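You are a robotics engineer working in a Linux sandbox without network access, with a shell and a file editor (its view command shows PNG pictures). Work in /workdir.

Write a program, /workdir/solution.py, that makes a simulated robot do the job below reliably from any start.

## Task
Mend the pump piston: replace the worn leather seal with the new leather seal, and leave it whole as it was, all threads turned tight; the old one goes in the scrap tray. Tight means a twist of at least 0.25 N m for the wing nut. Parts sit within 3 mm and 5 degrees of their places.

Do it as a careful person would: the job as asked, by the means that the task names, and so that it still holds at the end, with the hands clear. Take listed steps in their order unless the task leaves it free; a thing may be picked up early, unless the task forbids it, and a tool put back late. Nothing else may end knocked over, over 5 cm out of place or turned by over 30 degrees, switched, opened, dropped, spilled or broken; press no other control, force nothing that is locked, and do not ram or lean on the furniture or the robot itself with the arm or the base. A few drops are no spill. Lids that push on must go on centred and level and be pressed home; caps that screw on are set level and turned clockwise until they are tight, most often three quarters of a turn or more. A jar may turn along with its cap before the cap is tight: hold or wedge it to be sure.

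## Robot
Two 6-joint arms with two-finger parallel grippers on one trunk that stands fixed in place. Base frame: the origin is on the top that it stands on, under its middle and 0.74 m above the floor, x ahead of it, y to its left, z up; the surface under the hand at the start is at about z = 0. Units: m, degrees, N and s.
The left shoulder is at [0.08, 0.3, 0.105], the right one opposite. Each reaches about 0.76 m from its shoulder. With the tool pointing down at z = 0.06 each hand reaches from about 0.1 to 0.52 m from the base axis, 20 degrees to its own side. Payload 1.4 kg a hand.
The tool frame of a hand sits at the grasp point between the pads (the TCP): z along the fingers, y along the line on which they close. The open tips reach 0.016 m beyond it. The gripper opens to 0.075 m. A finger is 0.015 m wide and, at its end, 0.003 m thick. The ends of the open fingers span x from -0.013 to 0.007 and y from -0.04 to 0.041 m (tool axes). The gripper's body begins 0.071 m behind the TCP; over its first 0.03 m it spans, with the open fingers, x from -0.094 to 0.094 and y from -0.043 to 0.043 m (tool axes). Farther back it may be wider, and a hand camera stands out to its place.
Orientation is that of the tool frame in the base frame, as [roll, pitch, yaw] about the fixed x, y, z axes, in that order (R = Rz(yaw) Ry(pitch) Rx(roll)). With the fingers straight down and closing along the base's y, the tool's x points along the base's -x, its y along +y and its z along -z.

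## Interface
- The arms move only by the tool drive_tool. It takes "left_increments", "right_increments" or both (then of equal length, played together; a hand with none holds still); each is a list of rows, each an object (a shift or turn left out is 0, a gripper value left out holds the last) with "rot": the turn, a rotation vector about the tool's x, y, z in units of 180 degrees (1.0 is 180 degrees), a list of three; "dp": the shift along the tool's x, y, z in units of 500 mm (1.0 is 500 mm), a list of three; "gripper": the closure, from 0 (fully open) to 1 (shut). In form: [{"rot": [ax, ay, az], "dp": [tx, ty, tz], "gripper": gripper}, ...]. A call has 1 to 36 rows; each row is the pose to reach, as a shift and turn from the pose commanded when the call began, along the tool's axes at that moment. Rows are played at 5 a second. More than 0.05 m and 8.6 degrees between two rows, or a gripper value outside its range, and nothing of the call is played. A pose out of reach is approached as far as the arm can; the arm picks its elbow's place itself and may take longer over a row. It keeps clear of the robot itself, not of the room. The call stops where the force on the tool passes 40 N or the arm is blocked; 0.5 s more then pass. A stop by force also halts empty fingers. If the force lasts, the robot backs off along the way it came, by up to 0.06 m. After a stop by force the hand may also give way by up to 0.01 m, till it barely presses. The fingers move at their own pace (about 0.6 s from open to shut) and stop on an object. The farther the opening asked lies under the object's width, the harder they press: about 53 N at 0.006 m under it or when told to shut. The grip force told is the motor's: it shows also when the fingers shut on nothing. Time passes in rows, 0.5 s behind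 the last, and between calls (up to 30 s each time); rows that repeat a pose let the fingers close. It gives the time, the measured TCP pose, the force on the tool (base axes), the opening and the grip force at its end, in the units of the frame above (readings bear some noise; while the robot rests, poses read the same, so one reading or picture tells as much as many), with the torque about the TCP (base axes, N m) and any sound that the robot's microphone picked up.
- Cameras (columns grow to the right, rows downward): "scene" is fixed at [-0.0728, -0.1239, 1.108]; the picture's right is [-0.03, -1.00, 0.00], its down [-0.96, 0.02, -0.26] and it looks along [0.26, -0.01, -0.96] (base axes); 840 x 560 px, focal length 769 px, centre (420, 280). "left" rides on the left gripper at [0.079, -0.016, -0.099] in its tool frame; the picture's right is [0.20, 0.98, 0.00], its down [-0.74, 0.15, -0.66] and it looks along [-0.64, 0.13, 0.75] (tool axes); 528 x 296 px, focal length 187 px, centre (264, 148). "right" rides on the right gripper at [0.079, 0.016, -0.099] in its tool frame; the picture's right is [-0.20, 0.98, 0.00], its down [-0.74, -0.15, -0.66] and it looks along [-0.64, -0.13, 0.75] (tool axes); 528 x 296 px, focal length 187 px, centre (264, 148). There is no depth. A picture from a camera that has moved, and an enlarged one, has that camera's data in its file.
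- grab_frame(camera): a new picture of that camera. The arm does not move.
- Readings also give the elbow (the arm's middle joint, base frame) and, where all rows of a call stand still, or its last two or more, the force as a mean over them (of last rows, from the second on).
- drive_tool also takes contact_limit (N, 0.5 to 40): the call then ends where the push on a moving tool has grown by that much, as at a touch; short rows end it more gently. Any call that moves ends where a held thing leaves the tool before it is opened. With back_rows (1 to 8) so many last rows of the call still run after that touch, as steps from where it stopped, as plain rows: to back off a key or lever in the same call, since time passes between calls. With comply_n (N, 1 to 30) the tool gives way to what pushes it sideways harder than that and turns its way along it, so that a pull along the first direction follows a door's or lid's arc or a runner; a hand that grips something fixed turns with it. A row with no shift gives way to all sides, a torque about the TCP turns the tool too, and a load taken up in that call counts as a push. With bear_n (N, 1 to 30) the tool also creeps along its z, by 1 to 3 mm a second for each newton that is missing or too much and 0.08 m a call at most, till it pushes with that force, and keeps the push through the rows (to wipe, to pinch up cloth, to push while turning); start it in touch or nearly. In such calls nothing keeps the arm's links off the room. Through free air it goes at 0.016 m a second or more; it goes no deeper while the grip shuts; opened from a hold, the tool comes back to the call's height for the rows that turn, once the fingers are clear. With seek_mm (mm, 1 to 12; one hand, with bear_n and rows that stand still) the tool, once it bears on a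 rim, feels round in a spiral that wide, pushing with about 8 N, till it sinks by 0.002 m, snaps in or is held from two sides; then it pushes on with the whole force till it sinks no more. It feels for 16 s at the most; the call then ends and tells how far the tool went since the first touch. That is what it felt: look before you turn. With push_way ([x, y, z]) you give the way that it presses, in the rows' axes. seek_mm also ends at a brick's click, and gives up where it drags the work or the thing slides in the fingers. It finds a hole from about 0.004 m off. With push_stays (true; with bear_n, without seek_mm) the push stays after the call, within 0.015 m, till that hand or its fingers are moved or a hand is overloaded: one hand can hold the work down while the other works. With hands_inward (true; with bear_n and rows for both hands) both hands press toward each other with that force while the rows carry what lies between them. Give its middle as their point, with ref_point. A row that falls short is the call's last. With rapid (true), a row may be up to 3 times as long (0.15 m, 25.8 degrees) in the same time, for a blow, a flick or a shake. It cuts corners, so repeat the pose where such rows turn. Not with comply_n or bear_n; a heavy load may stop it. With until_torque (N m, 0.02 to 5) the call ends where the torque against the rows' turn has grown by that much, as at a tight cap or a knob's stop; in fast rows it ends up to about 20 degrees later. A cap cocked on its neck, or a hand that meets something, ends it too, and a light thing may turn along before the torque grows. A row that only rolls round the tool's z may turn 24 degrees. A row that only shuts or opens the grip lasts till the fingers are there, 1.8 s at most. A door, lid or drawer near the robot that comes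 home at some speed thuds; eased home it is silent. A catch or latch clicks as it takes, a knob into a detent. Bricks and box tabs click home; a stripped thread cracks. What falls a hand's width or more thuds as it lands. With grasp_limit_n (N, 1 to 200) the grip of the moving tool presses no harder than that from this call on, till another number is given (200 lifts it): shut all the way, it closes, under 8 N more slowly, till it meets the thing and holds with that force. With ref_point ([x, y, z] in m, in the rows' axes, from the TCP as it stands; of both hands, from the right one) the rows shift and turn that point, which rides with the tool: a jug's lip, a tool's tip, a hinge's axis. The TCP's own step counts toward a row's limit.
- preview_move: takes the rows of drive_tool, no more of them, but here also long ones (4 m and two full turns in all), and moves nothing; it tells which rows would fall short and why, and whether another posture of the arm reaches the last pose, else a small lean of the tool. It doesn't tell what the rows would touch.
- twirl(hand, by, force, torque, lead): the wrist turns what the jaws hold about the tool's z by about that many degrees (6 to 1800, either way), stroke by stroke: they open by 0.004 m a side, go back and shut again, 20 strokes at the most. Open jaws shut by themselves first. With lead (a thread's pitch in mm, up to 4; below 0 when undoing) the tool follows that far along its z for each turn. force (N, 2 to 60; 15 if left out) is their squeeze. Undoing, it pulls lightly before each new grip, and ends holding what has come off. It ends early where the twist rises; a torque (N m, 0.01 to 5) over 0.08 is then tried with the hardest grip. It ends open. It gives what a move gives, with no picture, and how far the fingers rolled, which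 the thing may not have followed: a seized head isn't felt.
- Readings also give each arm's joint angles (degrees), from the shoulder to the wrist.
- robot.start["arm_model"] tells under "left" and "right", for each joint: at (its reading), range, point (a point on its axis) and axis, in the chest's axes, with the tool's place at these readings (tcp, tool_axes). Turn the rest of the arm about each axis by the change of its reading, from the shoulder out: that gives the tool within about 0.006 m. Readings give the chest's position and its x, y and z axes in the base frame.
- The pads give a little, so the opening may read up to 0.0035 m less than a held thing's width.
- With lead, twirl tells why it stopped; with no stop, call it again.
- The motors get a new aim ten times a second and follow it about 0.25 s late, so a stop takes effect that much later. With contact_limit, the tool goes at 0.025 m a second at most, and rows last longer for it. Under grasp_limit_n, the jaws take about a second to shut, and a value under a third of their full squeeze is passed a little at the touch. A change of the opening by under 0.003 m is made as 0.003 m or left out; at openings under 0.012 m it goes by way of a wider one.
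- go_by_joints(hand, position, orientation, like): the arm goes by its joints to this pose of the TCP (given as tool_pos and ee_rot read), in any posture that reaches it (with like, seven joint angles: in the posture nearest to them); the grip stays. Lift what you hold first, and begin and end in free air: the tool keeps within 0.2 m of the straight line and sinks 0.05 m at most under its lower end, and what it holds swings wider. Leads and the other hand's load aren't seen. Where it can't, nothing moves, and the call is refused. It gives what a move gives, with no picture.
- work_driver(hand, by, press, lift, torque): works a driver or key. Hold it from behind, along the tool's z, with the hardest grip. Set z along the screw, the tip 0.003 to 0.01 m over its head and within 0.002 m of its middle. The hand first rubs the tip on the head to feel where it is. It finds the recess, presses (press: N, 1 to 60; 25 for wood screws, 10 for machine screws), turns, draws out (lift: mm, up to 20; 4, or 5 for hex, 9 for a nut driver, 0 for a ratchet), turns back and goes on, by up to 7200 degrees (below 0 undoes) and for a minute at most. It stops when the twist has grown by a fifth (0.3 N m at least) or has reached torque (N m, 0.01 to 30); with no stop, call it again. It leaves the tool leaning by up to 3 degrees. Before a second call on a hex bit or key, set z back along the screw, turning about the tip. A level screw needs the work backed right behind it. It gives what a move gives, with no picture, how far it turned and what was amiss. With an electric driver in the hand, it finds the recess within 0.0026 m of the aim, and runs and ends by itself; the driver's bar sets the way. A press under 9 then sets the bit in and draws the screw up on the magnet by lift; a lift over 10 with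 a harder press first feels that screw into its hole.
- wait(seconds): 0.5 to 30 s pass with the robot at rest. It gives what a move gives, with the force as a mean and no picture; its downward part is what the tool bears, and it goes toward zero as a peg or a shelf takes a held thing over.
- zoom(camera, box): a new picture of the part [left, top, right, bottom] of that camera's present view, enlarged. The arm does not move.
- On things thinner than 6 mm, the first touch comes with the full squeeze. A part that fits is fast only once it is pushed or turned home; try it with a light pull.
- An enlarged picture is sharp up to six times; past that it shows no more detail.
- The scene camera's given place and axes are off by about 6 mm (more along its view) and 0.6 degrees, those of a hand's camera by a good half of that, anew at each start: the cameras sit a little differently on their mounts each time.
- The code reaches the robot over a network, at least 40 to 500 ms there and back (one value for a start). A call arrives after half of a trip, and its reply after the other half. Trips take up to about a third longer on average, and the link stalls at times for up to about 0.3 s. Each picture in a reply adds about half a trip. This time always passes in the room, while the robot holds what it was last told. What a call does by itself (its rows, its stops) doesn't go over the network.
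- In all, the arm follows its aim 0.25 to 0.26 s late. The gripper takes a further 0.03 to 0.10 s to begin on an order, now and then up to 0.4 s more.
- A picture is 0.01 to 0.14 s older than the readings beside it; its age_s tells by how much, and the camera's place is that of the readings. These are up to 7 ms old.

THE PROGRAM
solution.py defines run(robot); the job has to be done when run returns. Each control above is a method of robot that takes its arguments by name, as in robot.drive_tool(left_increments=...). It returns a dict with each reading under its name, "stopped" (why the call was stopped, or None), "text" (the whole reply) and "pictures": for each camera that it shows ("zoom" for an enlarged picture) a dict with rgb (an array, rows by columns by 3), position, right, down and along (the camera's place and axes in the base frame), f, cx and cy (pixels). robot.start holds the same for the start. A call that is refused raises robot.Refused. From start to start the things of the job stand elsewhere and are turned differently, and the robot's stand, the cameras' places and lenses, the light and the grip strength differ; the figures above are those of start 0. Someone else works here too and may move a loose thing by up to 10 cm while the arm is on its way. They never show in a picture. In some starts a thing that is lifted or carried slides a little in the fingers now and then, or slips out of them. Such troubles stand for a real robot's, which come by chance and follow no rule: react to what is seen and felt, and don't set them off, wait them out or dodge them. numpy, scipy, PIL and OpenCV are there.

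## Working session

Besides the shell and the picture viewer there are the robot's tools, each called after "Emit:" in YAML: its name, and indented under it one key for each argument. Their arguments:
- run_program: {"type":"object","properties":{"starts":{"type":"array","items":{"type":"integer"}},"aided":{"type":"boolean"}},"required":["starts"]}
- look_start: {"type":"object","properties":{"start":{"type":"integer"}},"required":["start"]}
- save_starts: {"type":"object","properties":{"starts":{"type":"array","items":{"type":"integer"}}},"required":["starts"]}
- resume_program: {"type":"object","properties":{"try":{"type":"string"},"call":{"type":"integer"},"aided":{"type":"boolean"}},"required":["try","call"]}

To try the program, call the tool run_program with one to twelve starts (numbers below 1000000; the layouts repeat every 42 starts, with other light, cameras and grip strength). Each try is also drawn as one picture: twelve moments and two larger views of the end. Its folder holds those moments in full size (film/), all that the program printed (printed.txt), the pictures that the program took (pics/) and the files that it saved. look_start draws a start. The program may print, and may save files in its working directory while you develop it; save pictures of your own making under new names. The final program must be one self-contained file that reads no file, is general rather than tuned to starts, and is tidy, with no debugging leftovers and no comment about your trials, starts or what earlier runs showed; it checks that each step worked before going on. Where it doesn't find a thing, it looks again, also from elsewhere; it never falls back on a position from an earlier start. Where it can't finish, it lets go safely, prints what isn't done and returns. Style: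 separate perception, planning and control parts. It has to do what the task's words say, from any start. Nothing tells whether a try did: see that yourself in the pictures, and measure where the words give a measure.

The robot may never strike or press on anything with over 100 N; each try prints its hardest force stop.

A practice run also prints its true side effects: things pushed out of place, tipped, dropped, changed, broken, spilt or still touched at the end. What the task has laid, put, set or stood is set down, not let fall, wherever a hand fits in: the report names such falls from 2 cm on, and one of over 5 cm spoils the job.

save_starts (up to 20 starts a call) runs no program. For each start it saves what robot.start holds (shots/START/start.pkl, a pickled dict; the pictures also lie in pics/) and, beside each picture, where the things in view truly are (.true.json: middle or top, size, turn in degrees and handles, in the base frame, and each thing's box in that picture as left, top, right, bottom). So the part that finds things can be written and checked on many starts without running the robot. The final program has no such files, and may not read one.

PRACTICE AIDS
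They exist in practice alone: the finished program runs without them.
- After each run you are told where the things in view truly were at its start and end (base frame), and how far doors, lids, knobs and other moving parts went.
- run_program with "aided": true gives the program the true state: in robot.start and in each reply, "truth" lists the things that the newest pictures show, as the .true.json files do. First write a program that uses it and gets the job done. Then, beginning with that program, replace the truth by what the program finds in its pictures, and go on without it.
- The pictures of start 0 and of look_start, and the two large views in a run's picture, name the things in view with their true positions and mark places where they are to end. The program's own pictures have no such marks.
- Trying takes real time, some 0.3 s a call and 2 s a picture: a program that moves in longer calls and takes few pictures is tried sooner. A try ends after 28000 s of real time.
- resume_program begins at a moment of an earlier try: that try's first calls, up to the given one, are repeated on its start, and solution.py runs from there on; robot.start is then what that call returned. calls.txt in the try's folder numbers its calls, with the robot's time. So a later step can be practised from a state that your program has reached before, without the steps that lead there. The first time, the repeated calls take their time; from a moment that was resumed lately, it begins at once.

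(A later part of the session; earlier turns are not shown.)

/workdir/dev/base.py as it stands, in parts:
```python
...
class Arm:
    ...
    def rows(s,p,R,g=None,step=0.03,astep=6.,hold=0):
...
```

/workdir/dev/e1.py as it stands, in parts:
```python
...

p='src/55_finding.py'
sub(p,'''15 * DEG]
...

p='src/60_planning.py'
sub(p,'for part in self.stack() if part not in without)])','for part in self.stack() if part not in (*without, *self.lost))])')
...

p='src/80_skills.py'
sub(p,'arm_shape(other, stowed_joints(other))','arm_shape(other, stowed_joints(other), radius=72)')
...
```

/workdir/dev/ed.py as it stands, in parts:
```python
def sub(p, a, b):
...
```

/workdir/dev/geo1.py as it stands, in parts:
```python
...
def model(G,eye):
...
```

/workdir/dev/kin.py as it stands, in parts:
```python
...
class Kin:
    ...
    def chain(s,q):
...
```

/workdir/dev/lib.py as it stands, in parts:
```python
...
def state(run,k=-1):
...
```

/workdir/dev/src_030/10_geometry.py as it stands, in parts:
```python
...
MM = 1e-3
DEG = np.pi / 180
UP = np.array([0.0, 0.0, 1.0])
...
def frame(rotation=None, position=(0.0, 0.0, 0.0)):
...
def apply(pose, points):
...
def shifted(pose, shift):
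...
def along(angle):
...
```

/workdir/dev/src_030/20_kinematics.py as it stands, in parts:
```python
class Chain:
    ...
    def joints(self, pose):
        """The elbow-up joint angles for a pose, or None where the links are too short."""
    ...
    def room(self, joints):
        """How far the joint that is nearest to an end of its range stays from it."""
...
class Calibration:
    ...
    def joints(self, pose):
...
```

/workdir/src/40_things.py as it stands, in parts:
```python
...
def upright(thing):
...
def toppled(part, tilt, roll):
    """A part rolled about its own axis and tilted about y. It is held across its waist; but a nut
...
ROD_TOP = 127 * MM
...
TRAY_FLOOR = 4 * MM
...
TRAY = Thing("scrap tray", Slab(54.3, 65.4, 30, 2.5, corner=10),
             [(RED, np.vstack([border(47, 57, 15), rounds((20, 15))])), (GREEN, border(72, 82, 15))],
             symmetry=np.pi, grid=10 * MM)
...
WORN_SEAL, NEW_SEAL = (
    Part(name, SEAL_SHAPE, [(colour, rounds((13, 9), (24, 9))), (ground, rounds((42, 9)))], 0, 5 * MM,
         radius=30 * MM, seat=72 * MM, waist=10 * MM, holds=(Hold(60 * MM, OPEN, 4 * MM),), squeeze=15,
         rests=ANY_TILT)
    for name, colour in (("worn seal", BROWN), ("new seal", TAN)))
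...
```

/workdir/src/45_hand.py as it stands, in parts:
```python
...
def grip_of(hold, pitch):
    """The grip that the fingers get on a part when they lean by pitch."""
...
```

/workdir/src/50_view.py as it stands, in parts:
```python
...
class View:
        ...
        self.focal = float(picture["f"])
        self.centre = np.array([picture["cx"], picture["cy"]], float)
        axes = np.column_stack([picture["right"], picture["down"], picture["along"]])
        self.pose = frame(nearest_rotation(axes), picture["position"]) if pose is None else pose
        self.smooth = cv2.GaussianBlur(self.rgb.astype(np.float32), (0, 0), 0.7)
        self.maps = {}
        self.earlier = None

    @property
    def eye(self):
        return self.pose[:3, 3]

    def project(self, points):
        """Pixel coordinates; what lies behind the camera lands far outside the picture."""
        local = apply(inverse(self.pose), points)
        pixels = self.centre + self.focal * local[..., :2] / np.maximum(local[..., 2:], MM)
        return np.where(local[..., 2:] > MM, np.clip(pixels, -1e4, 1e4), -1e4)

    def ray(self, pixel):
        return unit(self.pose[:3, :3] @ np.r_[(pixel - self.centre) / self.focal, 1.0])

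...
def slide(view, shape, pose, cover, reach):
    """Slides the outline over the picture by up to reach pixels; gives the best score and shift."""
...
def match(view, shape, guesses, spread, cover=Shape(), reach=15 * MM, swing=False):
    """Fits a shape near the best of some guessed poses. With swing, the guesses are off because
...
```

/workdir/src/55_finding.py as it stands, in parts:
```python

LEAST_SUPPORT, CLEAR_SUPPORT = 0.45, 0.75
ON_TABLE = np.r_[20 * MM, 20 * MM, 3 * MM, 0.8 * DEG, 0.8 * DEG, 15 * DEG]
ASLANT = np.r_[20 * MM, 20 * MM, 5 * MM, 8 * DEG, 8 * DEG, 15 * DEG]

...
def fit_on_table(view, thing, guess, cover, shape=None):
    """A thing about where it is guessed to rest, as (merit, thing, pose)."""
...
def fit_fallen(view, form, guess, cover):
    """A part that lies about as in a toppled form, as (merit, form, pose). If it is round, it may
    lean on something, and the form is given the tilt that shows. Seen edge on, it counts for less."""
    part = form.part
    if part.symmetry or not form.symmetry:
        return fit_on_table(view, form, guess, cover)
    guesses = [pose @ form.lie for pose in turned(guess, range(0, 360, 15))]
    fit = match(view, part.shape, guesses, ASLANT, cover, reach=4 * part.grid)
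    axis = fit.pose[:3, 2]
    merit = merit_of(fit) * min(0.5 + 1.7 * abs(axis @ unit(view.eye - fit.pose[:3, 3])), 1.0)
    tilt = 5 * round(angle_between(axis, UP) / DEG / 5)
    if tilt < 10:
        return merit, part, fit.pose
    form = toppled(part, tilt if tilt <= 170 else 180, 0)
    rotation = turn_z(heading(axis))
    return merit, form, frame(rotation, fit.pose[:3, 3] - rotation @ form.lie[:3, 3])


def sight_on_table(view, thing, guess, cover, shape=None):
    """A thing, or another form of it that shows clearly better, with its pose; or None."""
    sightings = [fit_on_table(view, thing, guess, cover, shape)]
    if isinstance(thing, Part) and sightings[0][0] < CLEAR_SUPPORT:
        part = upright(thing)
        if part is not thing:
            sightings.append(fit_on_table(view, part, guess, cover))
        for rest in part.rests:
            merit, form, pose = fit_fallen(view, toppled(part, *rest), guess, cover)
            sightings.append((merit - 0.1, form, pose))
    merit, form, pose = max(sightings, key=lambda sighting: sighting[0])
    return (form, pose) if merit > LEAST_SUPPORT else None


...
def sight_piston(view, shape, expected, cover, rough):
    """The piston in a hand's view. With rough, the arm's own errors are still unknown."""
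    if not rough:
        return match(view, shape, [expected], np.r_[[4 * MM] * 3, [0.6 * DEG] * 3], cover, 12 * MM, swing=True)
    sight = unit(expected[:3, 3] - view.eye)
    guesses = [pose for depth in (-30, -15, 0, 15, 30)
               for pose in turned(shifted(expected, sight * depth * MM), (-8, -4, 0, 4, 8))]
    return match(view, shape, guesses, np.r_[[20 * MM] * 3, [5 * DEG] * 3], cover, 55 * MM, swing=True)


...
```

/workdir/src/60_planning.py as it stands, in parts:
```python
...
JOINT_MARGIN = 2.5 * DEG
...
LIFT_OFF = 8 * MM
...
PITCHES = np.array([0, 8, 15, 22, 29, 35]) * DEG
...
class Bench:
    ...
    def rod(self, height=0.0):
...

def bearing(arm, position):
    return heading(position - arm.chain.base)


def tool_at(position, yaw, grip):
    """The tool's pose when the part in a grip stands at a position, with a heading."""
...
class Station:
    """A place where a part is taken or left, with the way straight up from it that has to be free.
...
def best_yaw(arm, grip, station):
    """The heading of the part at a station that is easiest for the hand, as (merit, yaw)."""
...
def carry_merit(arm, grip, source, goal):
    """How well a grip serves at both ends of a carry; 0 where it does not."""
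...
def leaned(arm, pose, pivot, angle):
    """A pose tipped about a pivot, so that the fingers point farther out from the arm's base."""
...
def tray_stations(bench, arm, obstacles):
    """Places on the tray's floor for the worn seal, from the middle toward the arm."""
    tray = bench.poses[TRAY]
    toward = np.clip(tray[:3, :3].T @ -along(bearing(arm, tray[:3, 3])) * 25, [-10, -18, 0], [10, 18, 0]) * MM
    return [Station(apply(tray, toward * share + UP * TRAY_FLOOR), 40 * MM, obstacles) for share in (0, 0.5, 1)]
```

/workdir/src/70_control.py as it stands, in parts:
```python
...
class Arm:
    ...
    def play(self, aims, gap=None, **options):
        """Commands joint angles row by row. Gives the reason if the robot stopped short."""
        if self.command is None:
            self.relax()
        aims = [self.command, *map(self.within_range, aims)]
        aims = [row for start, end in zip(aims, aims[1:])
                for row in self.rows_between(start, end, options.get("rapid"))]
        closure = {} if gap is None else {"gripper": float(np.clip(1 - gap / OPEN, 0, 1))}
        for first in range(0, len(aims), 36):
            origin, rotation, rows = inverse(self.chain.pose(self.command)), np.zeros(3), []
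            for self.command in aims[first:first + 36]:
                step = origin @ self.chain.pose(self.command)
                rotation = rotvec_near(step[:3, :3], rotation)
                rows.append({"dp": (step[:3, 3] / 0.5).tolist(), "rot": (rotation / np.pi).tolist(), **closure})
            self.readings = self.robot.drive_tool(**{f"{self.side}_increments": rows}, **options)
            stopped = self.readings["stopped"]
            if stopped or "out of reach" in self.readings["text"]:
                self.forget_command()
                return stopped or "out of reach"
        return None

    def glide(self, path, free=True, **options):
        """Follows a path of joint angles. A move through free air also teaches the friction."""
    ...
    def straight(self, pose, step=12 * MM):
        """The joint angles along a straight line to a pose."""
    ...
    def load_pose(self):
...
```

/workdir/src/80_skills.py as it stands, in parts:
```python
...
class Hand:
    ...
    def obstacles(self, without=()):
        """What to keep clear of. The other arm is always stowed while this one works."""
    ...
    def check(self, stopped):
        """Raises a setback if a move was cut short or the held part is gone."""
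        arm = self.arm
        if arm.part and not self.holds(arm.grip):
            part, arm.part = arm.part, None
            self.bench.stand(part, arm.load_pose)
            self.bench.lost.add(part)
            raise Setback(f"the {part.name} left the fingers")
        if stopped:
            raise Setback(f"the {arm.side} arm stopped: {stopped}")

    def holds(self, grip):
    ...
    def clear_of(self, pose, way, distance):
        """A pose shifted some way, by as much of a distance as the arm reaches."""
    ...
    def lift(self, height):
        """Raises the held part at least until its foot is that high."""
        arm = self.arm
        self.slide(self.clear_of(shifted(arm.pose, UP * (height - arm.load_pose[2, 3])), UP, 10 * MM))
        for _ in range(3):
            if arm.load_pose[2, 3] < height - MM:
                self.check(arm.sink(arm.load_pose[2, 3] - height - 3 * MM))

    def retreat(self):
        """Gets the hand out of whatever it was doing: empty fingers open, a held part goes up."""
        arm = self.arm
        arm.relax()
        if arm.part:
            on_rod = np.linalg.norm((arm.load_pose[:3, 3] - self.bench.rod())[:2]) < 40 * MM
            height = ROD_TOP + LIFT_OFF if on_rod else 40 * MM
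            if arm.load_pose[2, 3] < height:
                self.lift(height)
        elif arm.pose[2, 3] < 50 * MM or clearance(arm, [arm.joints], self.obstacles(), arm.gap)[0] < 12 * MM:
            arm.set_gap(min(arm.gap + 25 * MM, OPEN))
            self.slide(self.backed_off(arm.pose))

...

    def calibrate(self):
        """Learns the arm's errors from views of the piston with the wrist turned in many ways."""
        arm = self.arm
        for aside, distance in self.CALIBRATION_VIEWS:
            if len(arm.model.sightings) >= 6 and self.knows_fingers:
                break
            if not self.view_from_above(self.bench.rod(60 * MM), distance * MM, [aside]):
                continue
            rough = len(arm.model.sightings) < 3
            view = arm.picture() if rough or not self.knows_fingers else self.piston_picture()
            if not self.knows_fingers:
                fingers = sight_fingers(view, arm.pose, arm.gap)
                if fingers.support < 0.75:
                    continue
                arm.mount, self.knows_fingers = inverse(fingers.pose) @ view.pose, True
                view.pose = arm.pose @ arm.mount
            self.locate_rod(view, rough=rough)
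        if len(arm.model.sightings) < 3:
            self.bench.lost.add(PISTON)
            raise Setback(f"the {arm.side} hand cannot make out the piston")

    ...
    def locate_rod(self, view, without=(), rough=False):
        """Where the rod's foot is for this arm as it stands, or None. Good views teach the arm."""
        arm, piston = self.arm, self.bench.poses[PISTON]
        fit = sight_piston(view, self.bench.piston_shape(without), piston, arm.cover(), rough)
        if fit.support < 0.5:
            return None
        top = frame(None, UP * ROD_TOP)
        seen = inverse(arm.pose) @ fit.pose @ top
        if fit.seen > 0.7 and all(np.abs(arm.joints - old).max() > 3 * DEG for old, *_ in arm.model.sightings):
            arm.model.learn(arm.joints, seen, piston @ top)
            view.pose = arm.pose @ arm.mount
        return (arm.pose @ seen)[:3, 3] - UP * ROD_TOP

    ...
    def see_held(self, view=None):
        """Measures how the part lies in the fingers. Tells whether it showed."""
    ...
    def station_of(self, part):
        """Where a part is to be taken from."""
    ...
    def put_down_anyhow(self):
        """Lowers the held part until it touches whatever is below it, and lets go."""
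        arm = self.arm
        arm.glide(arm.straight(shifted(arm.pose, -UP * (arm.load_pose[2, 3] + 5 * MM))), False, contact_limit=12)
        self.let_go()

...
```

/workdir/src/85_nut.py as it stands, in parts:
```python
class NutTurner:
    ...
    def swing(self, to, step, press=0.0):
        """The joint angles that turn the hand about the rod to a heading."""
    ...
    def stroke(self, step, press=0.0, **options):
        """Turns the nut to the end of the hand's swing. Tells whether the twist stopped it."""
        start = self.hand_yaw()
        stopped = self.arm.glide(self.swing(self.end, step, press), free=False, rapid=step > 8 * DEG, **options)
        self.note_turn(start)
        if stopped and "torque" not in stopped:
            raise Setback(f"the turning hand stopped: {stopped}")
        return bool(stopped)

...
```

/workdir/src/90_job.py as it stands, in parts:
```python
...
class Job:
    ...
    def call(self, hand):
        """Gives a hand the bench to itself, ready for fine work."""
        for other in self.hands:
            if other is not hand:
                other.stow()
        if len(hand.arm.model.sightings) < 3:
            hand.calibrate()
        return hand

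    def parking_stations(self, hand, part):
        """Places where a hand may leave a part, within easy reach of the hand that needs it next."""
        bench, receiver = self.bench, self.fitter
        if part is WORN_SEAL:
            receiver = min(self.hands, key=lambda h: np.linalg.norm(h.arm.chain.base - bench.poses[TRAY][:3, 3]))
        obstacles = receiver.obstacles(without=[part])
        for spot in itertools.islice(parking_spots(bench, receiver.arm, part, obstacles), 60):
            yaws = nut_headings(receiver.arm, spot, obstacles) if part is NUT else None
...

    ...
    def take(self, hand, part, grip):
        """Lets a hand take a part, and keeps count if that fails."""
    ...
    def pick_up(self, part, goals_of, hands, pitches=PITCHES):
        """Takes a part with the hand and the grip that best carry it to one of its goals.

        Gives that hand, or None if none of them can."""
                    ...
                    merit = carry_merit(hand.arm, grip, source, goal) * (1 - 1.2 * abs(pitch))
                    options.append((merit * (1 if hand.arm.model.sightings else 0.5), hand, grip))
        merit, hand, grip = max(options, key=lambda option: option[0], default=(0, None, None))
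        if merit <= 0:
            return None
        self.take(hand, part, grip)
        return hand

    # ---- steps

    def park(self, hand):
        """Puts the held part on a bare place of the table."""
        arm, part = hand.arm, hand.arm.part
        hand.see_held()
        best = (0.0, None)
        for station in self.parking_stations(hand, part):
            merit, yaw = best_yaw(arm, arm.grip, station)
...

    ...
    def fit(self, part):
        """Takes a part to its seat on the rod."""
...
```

```bash
cd /workdir; grep -n "scrap\|take worn\|SETBACK\|lift\|close_on" runs/040_start53/log.txt | head -30; awk '/#140/,/#175/' runs/040_start53/log.txt | cut -c1-190 | head -90; cat dev/lib.py
```

```text
8:  0.0 #4     search_bench scrap tray None
16: 21.5 #11    search_bench scrap tray
141:183.1 #95      lifts_off
152:194.4 #101     lifts_off
155:197.2 #103       lift 0.135
180:221.5 #113       close_on spacer [294.   70.1 102.1] -0.778 w34 h0 p8
186:231.4 #118       lift 0.135
211:253.2 #128       close_on follower [294.3  70.5  76.1] -0.778 w24 h0 p15
216:260.6 #132       lift 0.135
235:272.9 #140 scrap worn seal
253:312.2 #154     take worn seal w60 h0 p15
256:314.3 #156       close_on worn seal [292.9  70.7  72.1] 1.007 w60 h0 p15
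263:326.4 #163       lift 0.135
264:326.4 #163       SETBACK in lift a pose is out of the right arm's reach
266:327.4 #164   lift 0.135
267:327.4 #164   SETBACK in lift a pose is out of the right arm's reach
284:339.2 #171 scrap worn seal
287:339.2 #171     take worn seal w60 h0 p-0
292:345.0 #173       close_on worn seal [ 190.4 -134.8    0.4] 1.165 w60 h0 p-0
297:354.6 #179       lift 0.030
303:360.6 #182   see_on_table scrap tray
306:360.6 #184   -> scrap tray
329:384.1 #194       close_on new seal [227.  214.3  -0.2] 0.041 w60 h0 p8
334:394.4 #200       lift 0.030
377:424.8 #221       close_on follower [174.  -25.4   1.2] -1.238 w24 h0 p15
382:432.7 #225       lift 0.031
437:477.1 #260       close_on spacer [333.2 209.4  -2. ] -0.319 w34 h0 p8
444:489.4 #267       lift 0.028
476:512.3 #286       lift 0.129
513:531.6 #301     close_on wing nut [173.1  50.    1. ] -1.424 w49 h0 p10
272.9 #140         match follower pic 140 sup 0.90 seen 1.00 at [172.9 -25.8   1.5] d [-0.2 -0.3 -0.1 -0.4  0.  -0. ]
272.9 #140       -> follower
272.9 #140 scrap worn seal
272.9 #140   pick_up worn seal . (left right)
272.9 #140     stow
283.2 #141       glide l n30 err [-3.5 -3.  -0.3] q [-0.  -0.7  0.4  0.3  0.9 -0.6] at [ 62. 489. 222.] F[-2. -1. -2.] Tz -0.05 gap 75.0/0
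283.2 #141     calibrate
290.8 #143       glide r n26 err [-0.6  4.7  3. ] q [ 0.1  0.6 -1.6  0.3 -1.1 -0.8] at [264.  27. 206.] F[-1. -0. -0.] Tz 0.07 gap 75.0/0
290.8 #144       match fingers pic 144 sup 1.00 seen 1.00 at [263.7  26.  210. ] d [ 1.4  1.7  1.6 -0.  -0.   0. ]
290.8 #144       match stack pic 144 sup 0.81 seen 1.00 at [319.7  59.5   2.1] d [ 25.9 -10.2   2.1  -1.1  -0.8  -1.1]
294.5 #145       glide r n7 err [-0.8 -2.3  4.6] q [-0.1 -0.2 -0.8  0.9 -0.   0.6] at [277.  28. 196.] F[1. 1. 2.] Tz -0.06 gap 75.0/0
294.5 #146       match stack pic 146 sup 0.85 seen 0.96 at [292.6  70.6   1.4] d [-1.2  1.   1.4  0.2  0.   0.4]
298.0 #147       glide r n6 err [ 0.3 -1.6  3.4] q [-0.2 -0.8  0.4 -0.3 -0.1  0.3] at [284.  54. 172.] F[1. 1. 2.] Tz -0.09 gap 75.0/0
298.0 #148       match stack pic 148 sup 0.81 seen 0.97 at [295.8  70.2   1.3] d [ 2.   0.6  1.3 -0.1 -0.2  0.1]
305.2 #149       glide r n23 err [-0.8 -0.3  1.3] q [ 0.  -0.1 -0.1  0.1 -0.1 -0.6] at [283.  52. 169.] F[-1. -2. -1.] Tz 0.06 gap 75.0/0
305.2 #150       match stack pic 150 sup 0.81 seen 0.99 at [293.1  71.9  -1. ] d [-0.7  2.3 -1.  -0.5  0.   0.1]
308.8 #151       glide r n6 err [ 2.7  0.9 -6.2] q [-0.1  1.1 -0.3 -0.   0.2  0. ] at [273.  40. 177.] F[-1. -2. -4.] Tz 0.03 gap 75.0/0
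308.8 #152       match stack pic 152 sup 0.89 seen 1.00 at [293.1  70.9  -0.2] d [-0.7  1.3 -0.2  0.1  0.   0.1]
312.2 #153       glide r n6 err [-1.  -0.3  0.6] q [ 0.1 -0.2  0.3 -0.   0.2  0.4] at [279.  46. 167.] F[ 1.  0. -0.] Tz -0.08 gap 75.0/0
312.2 #154       match stack pic 154 sup 0.87 seen 0.95 at [293.2  70.2   0.1] d [-0.6  0.5  0.1 -0.   0.1 -0. ]
312.2 #154     take worn seal w60 h0 p15
314.3 #155       glide r n1 err [-2.1 -2.4 -0.2] q [ 0.  -0.3  0.4  0.4  0.1  0.2] at [283.  54. 146.] F[-3. -5. -4.] Tz 0.00 gap 75.0/0
314.3 #156       match stack pic 156 sup 0.85 seen 0.95 at [292.3  71.1   0.2] d [-1.5  1.5  0.2  0.   0.1  0.1]
314.3 #156       close_on worn seal [292.9  70.7  72.1] 1.007 w60 h0 p15
317.2 #157         glide r n5 err [0.1 1.5 2.4] q [ 0.1  0.2 -0.8  0.4  0.   0.1] at [292.  71. 101.] F[2. 5. 2.] Tz 0.03 gap 75.0/0
319.7 #159         trim True err [0.4 0.4 1.3]
321.3 #160         glide r n2 err [0.4 0.1 3. ] q [-0.  -0.3 -0.1  0.1  0.  -0. ] at [293.  70.  96.] F[-3. -3. -2.] Tz 0.00 gap 75.0/0
322.9 #161         glide r n2 err [ 0.2 -0.   2.9] q [-0.  -0.4 -0.   0.  -0.  -0. ] at [293.  70.  96.] F[-3. -6. -1.] Tz -0.02 gap 75.0/0
324.6 #162         glide r n2 err [-0.4  0.1  2.7] q [ 0.  -0.3 -0.   0.1  0.   0. ] at [293.  70.  96.] F[-0. -0. -0.] Tz 0.03 gap 75.0/0
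326.4 #163         shut F[1. 2. 1.] Tz 0.04 gap 60.0/9
326.4 #163       lift 0.135
326.4 #163       SETBACK in lift a pose is out of the right arm's reach
326.4 #163 retreat
327.4 #164   lift 0.135
327.4 #164   SETBACK in lift a pose is out of the right arm's reach
327.4 #164 park right
327.4 #165     match seal pic 165 sup 0.70 seen 1.00 at [293.1  70.5  72.6] d [ 0.  -0.1  0.5 -0.   0.1 -0. ]
327.4 #165   see_held True grip [ 4.2 -0.1 22.6] tilt 0.1 at [293.1  70.5  72.6]
327.4 #165   set_down St[ 194. -130.    0.]
332.3 #166     glide r n13 err [ 0.3 -3.2  2. ] q [-0.5 -0.7  0.1  0.5 -0.1 -1.1] at [ 193. -135.   65.] F[-1. -1. -1.] Tz 0.03 gap 60.0/8
332.3 #167       match seal pic 167 sup 0.74 seen 1.00 at [ 193.8 -134.    42. ] d [-0.3 -0.5 -0.  -1.8  1.3  0. ]
332.3 #167     see_held True grip [ 4.9 -0.1 22.5] tilt 2.1 at [ 193.8 -134.    42. ]
332.3 #167     lower [ 193.8 -130.4    0. ] 0.903
335.7 #168       glide r n7 err [-2.  -1.8  1.9] q [-0.  -0.  -0.6  1.4  0.   0.4] at [ 191. -133.   22.] F[-1.  1.  5.] Tz -0.02 gap 60.0/9
335.7 #168     -> True
335.7 #168     let_go
337.0 #169       set_gap F[ 1. -0. -0.] Tz 0.01 gap 72.0/0
339.2 #170       glide r n5 err [ 0.  -0.1 -2.9] q [-0.  -0.3  0.9 -1.  -0.  -0. ] at [ 181. -145.   72.] F[-0. -2. -1.] Tz 0.00 gap 72.0/0
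339.2 #170     see_on_table worn seal
339.2 #171       match seal pic 171 sup 0.81 seen 1.00 at [ 191.3 -133.3    0.2] d [-0.2 -0.9  0.8 -0.4  0.2  0. ]
339.2 #171     -> worn seal
339.2 #171 scrap worn seal
339.2 #171   pick_up worn seal . (left right)
339.2 #171     stow
339.2 #171     take worn seal w60 h0 p-0
345.0 #172       glide r n4 err [-0.6 -0.7 -2.7] q [ 0.  -0.1  0.7 -0.7  0.1  0.2] at [ 191. -133.   72.] F[-2. -2. -4.] Tz 0.00 gap 75.0/0
345.0 #172       see_on_table worn seal
345.0 #173         match seal pic 173 sup 0.80 seen 1.00 at [ 190.4 -134.8    0.4] d [-0.9 -1.5  0.2 -0.3  0.7  0. ]
345.0 #173       -> worn seal
345.0 #173       close_on worn seal [ 190.4 -134.8    0.4] 1.165 w60 h0 p-0
347.6 #174         glide r n4 err [-1.4 -1.3  0.4] q [ 0.1 -0.1  0.1  0.4  0.1 -0.2] at [ 189. -135.   26.] F[ 0. -0. -0.] Tz 0.00 gap 75.0/0
351.2 #177         trim True err [-0.9 -0.2 -0.1]
352.8 #178         glide r n2 err [-0.4 -0.5 -0.3] q [ 0.  -0.   0.1  0.   0.1  0. ] at [ 190. -134.   20.] F[ 1. -0.  0.] Tz 0.00 gap 75.0/0
354.6 #179         shut F[ 0. -0.  0.] Tz 0.01 gap 58.5/15
354.6 #179       lift 0.030
356.6 #180         glide r n4 err [ 0.9 -0.  -2.3] q [-0.2  0.1  0.4 -0.7 -0.  -0.3] at [ 191. -134.   57.] F[ 2.  1. -1.] Tz 0.01 gap 58.5/15
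356.6 #180   -> right
356.6 #181     match seal pic 181 sup 0.74 seen 0.97 at [ 191.3 -133.    37.3] d [ 0.7  1.4 -0.7 -0.4  0.5 -0. ]
356.6 #181   see_held True grip [-1.4 -0.1 20. ] tilt 0.4 at [ 191.3 -133.    37.3]
360.6 #182   glide r n11 err [ 0.5 -1.3 -3. ] q [-0.1 -0.   0.7 -0.8  0.1 -0.2] at [ 334. -360.  138.] F[-3.  1. -3.] Tz 0.02 gap 58.5/15
360.6 #182   see_on_table scrap tray
360.6 #184     match tray pic 184 sup 0.92 seen 1.00 at [ 313.2 -202.4   -6.8] d [-10.1   0.7  -6.8  -1.6   1.    0.7]
360.6 #184     match tray pic 184 sup 0.65 seen 0.74 at [ 298.7 -198.9   -0.6] d [-24.5   4.2  -0.6  -0.6   1.    1. ]
360.6 #184   -> scrap tray
360.6 #184   set_down St[ 313. -202.    4.]
364.6 #185     glide r n6 err [-1.2  1.6 -2.8] q [ 0.1  0.2  0.4 -0.4 -0.6 -0.4] at [ 311. -201.   71.] F[2. 2. 1.] Tz 0.02 gap 58.5/15
364.6 #186       match seal pic 186 sup 0.78 seen 0.97 at [ 311.8 -200.6   51.2] d [-0.1 -0.   0.1  0.   0.  -0. ]
364.6 #186     see_held True grip [-1.3 -0.1 19.9] tilt 0.7 at [ 311.8 -200.6   51.2]
364.6 #186     lower [ 313.2 -202.4    4. ] 0.106
368.2 #187       glide r n8 err [-0.3  1.3 -0.1] q [ 0.1 -0.3  0.3 -0.4 -0.1  0.3] at [ 312. -201.   21.] F[1. 1. 1.] Tz -0.02 gap 58.5/15
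368.2 #187     -> True
368.2 #187     let_go
369.4 #188       set_gap F[0. 1. 0.] Tz -0.01 gap 71.5/0
371.7 #189       glide r n5 err [ 0.1 -0.5 -1.2] q [-0.1  0.   0.2 -0.3 -0.1 -0.1] at [ 312. -201.   75.] F[ 2.  0. -0.] Tz -0.03 gap 71.5/0
371.7 #189     see_on_table worn seal
371.7 #190       match seal pic 190 sup 0.91 seen 1.00 at [ 312.4 -201.8    1.2] d [-0.7 -0.8 -0.2 -0.3  0.6  0. ]
371.7 #190     -> worn seal
371.7 #190 fit new seal
371.7 #190   pick_up new seal . (left)
371.7 #190     stow
import glob
from data import *
for _f in sorted(glob.glob('/workdir/src/*.py')): exec(compile(open(_f).read(),_f,'exec'))
def draw(v,X,col=(0,255,255),im=None,k=1,r=10):
    im=cv2.resize(v.rgb,None,fx=k,fy=k,interpolation=cv2.INTER_CUBIC) if im is None else im
    for u in v.project(X)*k:
        if np.abs(u).max()<5e3: cv2.circle(im,tuple(int(x) for x in np.round((u-0.5)*16)),r,col,-1,cv2.LINE_AA,4)
    return im
def drawshape(v,shape,pose,cover=Shape(),col=(0,255,255),im=None,k=1,r=10): return draw(v,edges_in_sight(v,shape,pose,cover)[0],col,im,k,r)
def tpose(t): return frame(turn_z(np.radians(t['yaw']+90)),t['centre'][:2]+[t['foot_top_z'][0]])
def crop(v,im,P,h,k=1):
    c=(v.project(np.array(P,float))*k).astype(int); im=np.pad(im,((2*h,2*h),(2*h,2*h),(0,0))); c=np.clip(c,-h,np.array(im.shape[1::-1])-3*h)
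    return im[c[1]+h:c[1]+3*h,c[0]+h:c[0]+3*h]
def fitview(run,f):
    rgb=cv2.imread(f'/workdir/runs/{run}/raw{f["tag"]:03d}.png')[...,::-1].copy()
    return View(dict(rgb=rgb,f=f['f'],cx=f['c'][0],cy=f['c'][1],right=f['cam'][:3,0],down=f['cam'][:3,1],along=f['cam'][:3,2],position=f['cam'][:3,3]))
def fits(run): return pickle.load(open(f'/workdir/runs/{run}/fits.pkl','rb'))
def fcover(f): return Group([(fingers_shape(g),p) for s,p,g,*_ in f['tools']])
def refine(build,p0,cases,sig=1.0,symmetric=True,prior=1.0):
    """cases: (view,pose,cover); Gauss-Newton over shape parameters and poses"""
    p=np.array(p0,float); poses=[c[1] for c in cases]
    for scale in (3,2.5,2,2,1.5,1.5,1.2,1.2):
        H=np.eye(len(p))/prior**2; g=(np.array(p0)-p)/prior**2; sup=[]
        for i,(v,_,cover) in enumerate(cases):
            m=align(v,build(p),poses[i],np.r_[[3*MM]*3,2*DEG,2*DEG,(0.01 if symmetric else 3)*DEG],cover,(scale,scale)); poses[i]=T=m.pose; sup.append(m.support)
            eye=apply(inverse(T),v.eye)
            def pts(q): return [np.vstack(c) for c in zip(*build(q).edges(eye))]
            X,t=pts(p); ok=~build(p).hides(X,eye)&~cover.hides(apply(T,X),v.eye)&v.inside(v.project(apply(T,X)))
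            W=apply(T,X[ok]); u=v.project(W); n=v.normals(W,t[ok]@T[:3,:3].T); off,c=v.nearest_edges(u,n,scale)
            w=np.minimum(c/10,1)*(c>2)/(1+(off/(0.5*scale))**2); J=[]
            for k in range(len(p)):
                X2=pts(p+1e-4*np.eye(len(p))[k])[0]
                if len(X2)!=len(X): X2=2*X-pts(p-1e-4*np.eye(len(p))[k])[0]
                J.append(((v.project(apply(T,X2[ok]))-u)*n).sum(1)/1e-4)
            for k in range(6): J.append(((v.project(apply(displaced(T,np.eye(6)[k]*1e-6),X[ok]))-u)*n).sum(1)/1e-6)
            J=np.array(J).T; A=J.T*w@J; b=J.T*w@off; N=len(p); A[N:,N:]+=np.diag(1/np.r_[[2*MM]*3,[1*DEG]*3]**2)
            S=A[:N,N:]@np.linalg.inv(A[N:,N:]); H+=A[:N,:N]-S@A[N:,:N]; g+=b[:N]-S@b[N:]
        p=p+np.linalg.solve(H,g)
    print(p,'sd',np.sqrt(np.diag(np.linalg.inv(H))),'support',np.array(sup)); return p,poses
class _U(pickle.Unpickler):
    def persistent_load(s,i): return None if i in ('robot','refused') else toppled(globals()[i[0]],*(i+(0,))[1:3]) if isinstance(i,tuple) else globals()[i]
def _set(s, d): s.earlier = None; s.__dict__.update(d); s.maps = {}; s.smooth = cv2.GaussianBlur(s.rgb.astype(np.float32), (0, 0), 0.7)
View.__setstate__=_set
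def state(run,k=-1):
    fs=sorted(glob.glob(f'/workdir/runs/{run}/state*.pkl')); f=fs[k] if k<len(fs) and k<20 else f'/workdir/runs/{run}/state{k:03d}.pkl'
    return _U(open(f,'rb')).load()
```

```bash
cd /workdir/dev; ls ../runs/040_start53/state*; cat > t1.py <<'E'
from lib import *
for k in (140,164):
    job=state('040_start53',k); b=job.bench; hand=job.hands[1]; arm=hand.arm
    if k==164: b.poses[WORN_SEAL]=frame(None,b.rod(72*MM))
    src=hand.station_of(WORN_SEAL); goals=tray_stations(b,arm,hand.obstacles(without=[WORN_SEAL]))
    print(k, arm.model.errors[:6]/DEG)
    for p in PITCHES:
        g=grip_of(WORN_SEAL.holds[0],p)
        m,y=best_yaw(arm,g,src)
        rooms=[arm.chain.room(arm.model.joints(tool_at(src.position+UP*(src.rise+e*MM),y,g)))/DEG for e in (0,3,6,10)]
        print(round(p/DEG), 'src %.2f'%m, 'rooms',np.round(rooms,1), 'goal',[round(best_yaw(arm,g,s)[0],2) for s in goals], 'merit %.2f'%max(carry_merit(arm,g,src,s)*(1-1.2*p) for s in goals))
    if k==164:
        print('joints',arm.joints/DEG, arm.chain.limits.T/DEG, 'load',arm.load_pose[:3,3])
        for h in (100,120,125,130,135,140):
            j=arm.model.joints(shifted(arm.pose,UP*(h*MM-arm.load_pose[2,3]))); print(h, None if j is None else (j/DEG).round(1))
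E
python t1.py; cat ../src/20_kinematics.py
```

```text
../runs/040_start53/state000.pkl
../runs/040_start53/state015.pkl
../runs/040_start53/state111.pkl
../runs/040_start53/state126.pkl
../runs/040_start53/state140.pkl
../runs/040_start53/state164.pkl
../runs/040_start53/state171.pkl
../runs/040_start53/state190.pkl
../runs/040_start53/state219.pkl
../runs/040_start53/state258.pkl
../runs/040_start53/state299.pkl
../runs/040_start53/state332.pkl
../runs/040_start53/state411.pkl
../runs/040_start53/state416.pkl
140 [0. 0. 0. 0. 0. 0.]
0 src -1.00 rooms [-13.7 -15.3 -17.2  -inf] goal [np.float64(0.52), np.float64(0.42), np.float64(0.29)] merit 0.00
8 src -1.00 rooms [-14.8 -16.6 -18.9  -inf] goal [np.float64(0.53), np.float64(0.4), np.float64(0.2)] merit 0.00
15 src 0.66 rooms [7.7 6.8 5.8 4.3] goal [np.float64(0.53), np.float64(0.38), np.float64(0.2)] merit 0.46
22 src 1.00 rooms [21.3 20.5 19.7 18.6] goal [np.float64(0.48), np.float64(0.41), np.float64(0.26)] merit 0.34
29 src 1.00 rooms [33.4 32.7 32.  31. ] goal [np.float64(0.42), np.float64(0.44), np.float64(0.3)] merit 0.24
35 src 1.00 rooms [43.3 42.6 41.9 41. ] goal [np.float64(0.28), np.float64(0.22), np.float64(0.1)] merit 0.13
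164 [-1.28  0.7  -0.39 -0.94 -1.69 -1.6 ]
0 src -1.00 rooms [-inf -inf -inf -inf] goal [np.float64(0.52), np.float64(0.42), np.float64(0.29)] merit 0.00
8 src -1.00 rooms [-inf -inf -inf -inf] goal [np.float64(0.53), np.float64(0.4), np.float64(0.2)] merit 0.00
15 src 0.07 rooms [ 3.1  1.9  0.5 -1.4] goal [np.float64(0.54), np.float64(0.38), np.float64(0.2)] merit 0.17
22 src 1.00 rooms [18.6 17.8 16.9 15.7] goal [np.float64(0.48), np.float64(0.41), np.float64(0.26)] merit 0.34
29 src 1.00 rooms [31.4 30.7 30.  29. ] goal [np.float64(0.42), np.float64(0.44), np.float64(0.3)] merit 0.24
35 src 1.00 rooms [41.8 41.1 40.4 39.4] goal [np.float64(0.34), np.float64(0.32), np.float64(0.27)] merit 0.14
joints [56.07 36.97 60.75 68.44 91.33 -1.11] [[-148.  -88.   20.  -88.    2. -118.]
 [ 173.  118.  146.   88.  178.  118.]] load [0.29 0.07 0.07]
100 [56.1 38.4 51.9 75.8 91.3 -1.1]
120 [56.1 40.7 43.4 82.1 91.3 -1.1]
125 [56.1 41.5 40.7 83.9 91.3 -1.1]
130 [56.1 42.4 37.8 85.9 91.3 -1.1]
135 [56.1 43.6 34.4 88.1 91.3 -1.1]
140 [56.1 45.2 30.3 90.7 91.3 -1.1]
class Chain:
    """Forward and inverse kinematics of one arm, in the terms of its readings."""

    JOINTS = [0, 1, 3, 4, 5, 6]
    ELBOW_RANGE = 20 * DEG, 146 * DEG  # short of the stretched arm, and of the wrist meeting the shoulder

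    def __init__(self, start, side):
        model = start["arm_model"][side]
        chest = np.array(start["chest position"])
        self.rest = np.radians(model["at"])[self.JOINTS]
        self.limits = np.radians(model["range"])[self.JOINTS]
        self.limits[2] = self.ELBOW_RANGE
        self.points = np.array(model["point"])[self.JOINTS] + chest
        self.axes = unit(np.array(model["axis"])[self.JOINTS])
        self.tool = frame(nearest_rotation(np.array(model["tool_axes"]).T), model["tcp"] + chest)
        self.base = self.points[0]
        out = unit(np.cross(self.axes[1], UP))
        wrist = self.points[5] + self.axes[5] * ((self.points[4] - self.points[5]) @ self.axes[5])
        self.wrist = apply(inverse(self.tool), wrist)
        corners = [complex((p - self.base) @ out, p[2]) for p in (*self.points[1:4], wrist)]
        self.shoulder = corners[0]
        self.links = np.diff(corners)
        self.heading = heading(out)

    def walk(self, joints):
        """The tool's pose, and each joint's point and axis."""
        rotation, shift = np.eye(3), np.zeros(3)
        points, axes = [], []
        for point, axis, change in zip(self.points, self.axes, joints - self.rest):
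            points.append(rotation @ point + shift)
            axes.append(rotation @ axis)
            rotation = rotation @ turn(axis * change)
            shift = points[-1] - rotation @ point
        return frame(rotation, shift) @ self.tool, np.array(points), np.array(axes)

    def pose(self, joints):
        return self.walk(joints)[0]

    def jacobian(self, joints):
        pose, points, axes = self.walk(joints)
        return np.vstack([np.cross(axes, pose[:3, 3] - points).T, axes.T])

    def joints(self, pose):
        """The elbow-up joint angles for a pose, or None where the links are too short."""
        pointing = pose[:3, 2]
        wrist = apply(pose, self.wrist)
        bearing = heading(wrist - self.base)
        out = along(bearing)
        hand = complex(pointing @ out, pointing[2])
        upper, fore, drop = np.abs(self.links)
        span = complex((wrist - self.base) @ out, wrist[2]) - drop * hand / abs(hand) - self.shoulder
        cosine = (upper ** 2 + abs(span) ** 2 - fore ** 2) / (2 * upper * abs(span))
        if abs(cosine) > 0.998:
            return None
        elbow = upper * span / abs(span) * np.exp(1j * np.arccos(cosine))
        pitches = np.angle(self.links / np.array([elbow, span - elbow, hand]))
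        change = np.zeros(6)
        change[0] = wrap(bearing - self.heading) * np.sign(self.axes[0, 2])
        change[1:4] = np.diff(np.r_[0.0, pitches])
        left = (turn(self.axes[0] * change[0]) @ turn(self.axes[1] * pitches[2])).T
        left = left @ pose[:3, :3] @ self.tool[:3, :3].T
        lean, roll = self.axes[4], self.axes[5]
        change[4] = np.arctan2(np.cross(roll, left @ roll) @ lean, roll @ left @ roll)
        change[5] = rotvec_of(turn(-lean * change[4]) @ left) @ roll
        return self.rest + change

    def room(self, joints):
        """How far the joint that is nearest to an end of its range stays from it."""
        if joints is None:
            return -np.inf
        return float(min((joints - self.limits[:, 0]).min(), (self.limits[:, 1] - joints).min()))


class Calibration:
    """Where the tool truly is at given joint readings, learnt from sightings of a known thing.

    Its errors are the joints' zeros, a shift of the arm's base, and a shift and turn of the tool."""

    SPREAD = np.r_[[2 * DEG] * 6, 15 * MM, 15 * MM, 5 * MM, [3 * MM] * 3, [0.4 * DEG] * 3]
    NOISE = np.r_[[0.8 * MM] * 3, [0.25 * DEG] * 3]

    def __init__(self, chain):
        self.chain = chain
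        self.errors = np.zeros(15)
        self.sightings = []

    def pose(self, joints, errors=None):
        errors = self.errors if errors is None else errors
        tool = self.chain.pose(joints + errors[:6]) @ displaced(np.eye(4), errors[9:])
        return shifted(tool, errors[6:9])

    def joints(self, pose):
        flange = shifted(pose, -self.errors[6:9]) @ inverse(displaced(np.eye(4), self.errors[9:]))
        joints = self.chain.joints(flange)
        return None if joints is None else joints - self.errors[:6]

    def learn(self, joints, seen_from_tool, true_pose):
        self.sightings.append((joints, seen_from_tool, true_pose))

        def misfit(scaled):
            misses = [difference(self.pose(angles, scaled * self.SPREAD) @ seen, true) / self.NOISE
                      for angles, seen, true in self.sightings]
            return np.concatenate([*misses, scaled])

        scaled = least_squares(misfit, self.errors / self.SPREAD, loss="soft_l1", f_scale=2, max_nfev=12).x
        self.errors = scaled * self.SPREAD
```

```bash
cd /workdir; cat dev/ed.py; cat > dev/e9.py <<'E'
from ed import *
sub('55_finding','''    sightings = [fit_on_table(view, thing, guess, cover, shape)]
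    if isinstance(thing, Part) and sightings[0][0] < CLEAR_SUPPORT:
        part = upright(thing)
        if part is not thing:
            sightings.append(fit_on_table(view, part, guess, cover))
        for rest in part.rests:
            merit, form, pose = fit_fallen(view, toppled(part, *rest), guess, cover)
''','''    standing = upright(thing)
    sightings = [fit_on_table(view, standing, guess, cover, shape)]
    if isinstance(thing, Toppled) and thing.tilt >= LEAST_TILT:
        sightings.append(fit_on_table(view, thing, guess, cover))
    if isinstance(thing, Part) and all(merit < CLEAR_SUPPORT for merit, *_ in sightings):
        for rest in standing.rests:
            merit, form, pose = fit_fallen(view, toppled(standing, *rest), guess, cover)
''')
sub('55_finding','''LEAST_SUPPORT, CLEAR_SUPPORT = 0.45, 0.75
''','''LEAST_SUPPORT, CLEAR_SUPPORT = 0.45, 0.75
LEAST_TILT = 10
''')
sub('55_finding','if tilt < 10:','if tilt < LEAST_TILT:')
sub('55_finding','''        return match(view, shape, [expected], np.r_[[4 * MM] * 3, [0.6 * DEG] * 3], cover, 12 * MM, swing=True)
''','''        spread = np.r_[[4 * MM] * 3, [0.6 * DEG] * 3]
        return match(view, shape, [expected], spread, cover, 12 * MM, swing=True)
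''')
sub('60_planning','''def bearing(arm, position):''','''def first_in_reach(arm, poses):
    """The first of some poses that leaves the arm's joints some room, or else the last of them."""
    return next((pose for pose in poses if arm.chain.room(arm.model.joints(pose)) > JOINT_MARGIN), poses[-1])


def bearing(arm, position):''')
sub('60_planning','''    toward = np.clip(tray[:3, :3].T @ -along(bearing(arm, tray[:3, 3])) * 25, [-10, -18, 0], [10, 18, 0]) * MM
    return [Station(apply(tray, toward * share + UP * TRAY_FLOOR), 40 * MM, obstacles) for share in (0, 0.5, 1)]
''','''    leeway = np.array([10, 18, 0]) * MM
    toward = np.clip(tray[:3, :3].T @ -along(bearing(arm, tray[:3, 3])) * 25 * MM, -leeway, leeway)
    places = [apply(tray, toward * share + UP * TRAY_FLOOR) for share in (0, 0.5, 1)]
    return [Station(place, 40 * MM, obstacles) for place in places]
''')
sub('70_control','''                rows.append({"dp": (step[:3, 3] / 0.5).tolist(), "rot": (rotation / np.pi).tolist(), **closure})
''','''                rows.append(dict(dp=(step[:3, 3] / 0.5).tolist(), rot=(rotation / np.pi).tolist(), **closure))
''')
sub('80_skills','''        arm = self.arm
        poses = [shifted(pose, way * share) for share in np.linspace(distance, 0, 12)]
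        return next((p for p in poses if arm.chain.room(arm.model.joints(p)) > JOINT_MARGIN), pose)
''','''        return first_in_reach(self.arm, [shifted(pose, way * step) for step in np.linspace(distance, 0, 12)])
''')
sub('80_skills','''        """Raises the held part at least until its foot is that high."""
        arm = self.arm
        self.slide(self.clear_of(shifted(arm.pose, UP * (height - arm.load_pose[2, 3])), UP, 10 * MM))
''','''        """Raises the held part at least until its foot is that high; it tips if the wrist needs that."""
        arm = self.arm
        level = shifted(arm.pose, UP * (height - arm.load_pose[2, 3]))
        foot = (level @ arm.grip.pose)[:3, 3]
        raised = first_in_reach(arm, [leaned(arm, level, foot, lean * DEG) for lean in range(7)])
        self.slide(self.clear_of(raised, UP, 10 * MM))
''')
sub('80_skills','''    def retreat(self):''','''    def clear_rod(self):
        """Lifts the held part over the rod's end, if it is on the rod or close beside it."""
        offset = self.arm.load_pose[:3, 3] - self.bench.rod()
        if np.linalg.norm(offset[:2]) < 40 * MM and offset[2] < ROD_TOP + 2 * MM:
            self.lift(ROD_TOP + LIFT_OFF)

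    def retreat(self):''')
sub('80_skills','''            on_rod = np.linalg.norm((arm.load_pose[:3, 3] - self.bench.rod())[:2]) < 40 * MM
            height = ROD_TOP + LIFT_OFF if on_rod else 40 * MM
            if arm.load_pose[2, 3] < height:
                self.lift(height)
''','''            self.clear_rod()
            if arm.load_pose[2, 3] < 40 * MM:
                self.lift(40 * MM)
''')
sub('80_skills','''        if fit.seen > 0.7 and all(np.abs(arm.joints - old).max() > 3 * DEG for old, *_ in arm.model.sightings):
''','''        is_new = all(np.abs(arm.joints - old).max() > 3 * DEG for old, *_ in arm.model.sightings)
        if fit.seen > 0.7 and is_new:
''')
sub('80_skills','''        arm.glide(arm.straight(shifted(arm.pose, -UP * (arm.load_pose[2, 3] + 5 * MM))), False, contact_limit=12)
''','''        lowest = shifted(arm.pose, -UP * (arm.load_pose[2, 3] + 5 * MM))
        arm.glide(arm.straight(lowest), free=False, contact_limit=12)
''')
sub('85_nut','''        stopped = self.arm.glide(self.swing(self.end, step, press), free=False, rapid=step > 8 * DEG, **options)
''','''        path = self.swing(self.end, step, press)
        stopped = self.arm.glide(path, free=False, rapid=step > 8 * DEG, **options)
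''')
sub('90_job','''            receiver = min(self.hands, key=lambda h: np.linalg.norm(h.arm.chain.base - bench.poses[TRAY][:3, 3]))
''','''            tray = bench.poses[TRAY][:3, 3]
            receiver = min(self.hands, key=lambda each: np.linalg.norm(each.arm.chain.base - tray))
''')
sub('90_job','''        if merit <= 0:
            return None
        self.take(hand, part, grip)
''','''        if merit <= 0:
            return None
        if not hand.is_calibrated:
            self.call(hand)
            return self.pick_up(part, goals_of, hands, pitches)
        self.take(hand, part, grip)
''')
sub('90_job','merit * (1 if hand.arm.model.sightings else 0.5)','merit * (1 if hand.is_calibrated else 0.5)')
sub('90_job','''        if len(hand.arm.model.sightings) < 3:
''','''        if not hand.is_calibrated:
''')
sub('90_job','''        arm, part = hand.arm, hand.arm.part
        hand.see_held()
        best''','''        arm, part = hand.arm, hand.arm.part
        hand.clear_rod()
        hand.see_held()
        best''')
sub('80_skills','''    def calibrate(self):''','''    @property
    def is_calibrated(self):
        return self.arm.model.is_learnt

    def calibrate(self):''')
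E
grep -n "sightings" src/*.py
```

```text
def sub(p, a, b):
    s=open(p).read(); assert s.count(a)==1,(p,a,s.count(a)); open(p,'w').write(s.replace(a,b))
def between(p, a, b, new):
    s=open(p).read(); i=s.index(a); j=s.index(b,i) if b else len(s); open(p,'w').write(s[:i]+new+s[j:])
src/20_kinematics.py:75:    """Where the tool truly is at given joint readings, learnt from sightings of a known thing.
src/20_kinematics.py:85:        self.sightings = []
src/20_kinematics.py:98:        self.sightings.append((joints, seen_from_tool, true_pose))
src/20_kinematics.py:102:                      for angles, seen, true in self.sightings]
src/55_finding.py:90:    sightings = [fit_on_table(view, thing, guess, cover, shape)]
src/55_finding.py:91:    if isinstance(thing, Part) and sightings[0][0] < CLEAR_SUPPORT:
src/55_finding.py:94:            sightings.append(fit_on_table(view, part, guess, cover))
src/55_finding.py:97:            sightings.append((merit - 0.1, form, pose))
src/55_finding.py:98:    merit, form, pose = max(sightings, key=lambda sighting: sighting[0])
src/60_planning.py:269:    wanted = 25 * MM if len(arm.model.sightings) < 3 else 14 * MM
src/80_skills.py:55:        if arm.model.sightings:
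src/80_skills.py:113:            if len(arm.model.sightings) >= 6 and self.knows_fingers:
src/80_skills.py:117:            rough = len(arm.model.sightings) < 3
src/80_skills.py:126:        if len(arm.model.sightings) < 3:
src/80_skills.py:141:        if fit.seen > 0.7 and all(np.abs(arm.joints - old).max() > 3 * DEG for old, *_ in arm.model.sightings):
src/90_job.py:94:            hand.arm.model.sightings.clear()
src/90_job.py:127:        if len(hand.arm.model.sightings) < 3:
src/90_job.py:168:                    options.append((merit * (1 if hand.arm.model.sightings else 0.5), hand, grip))
```

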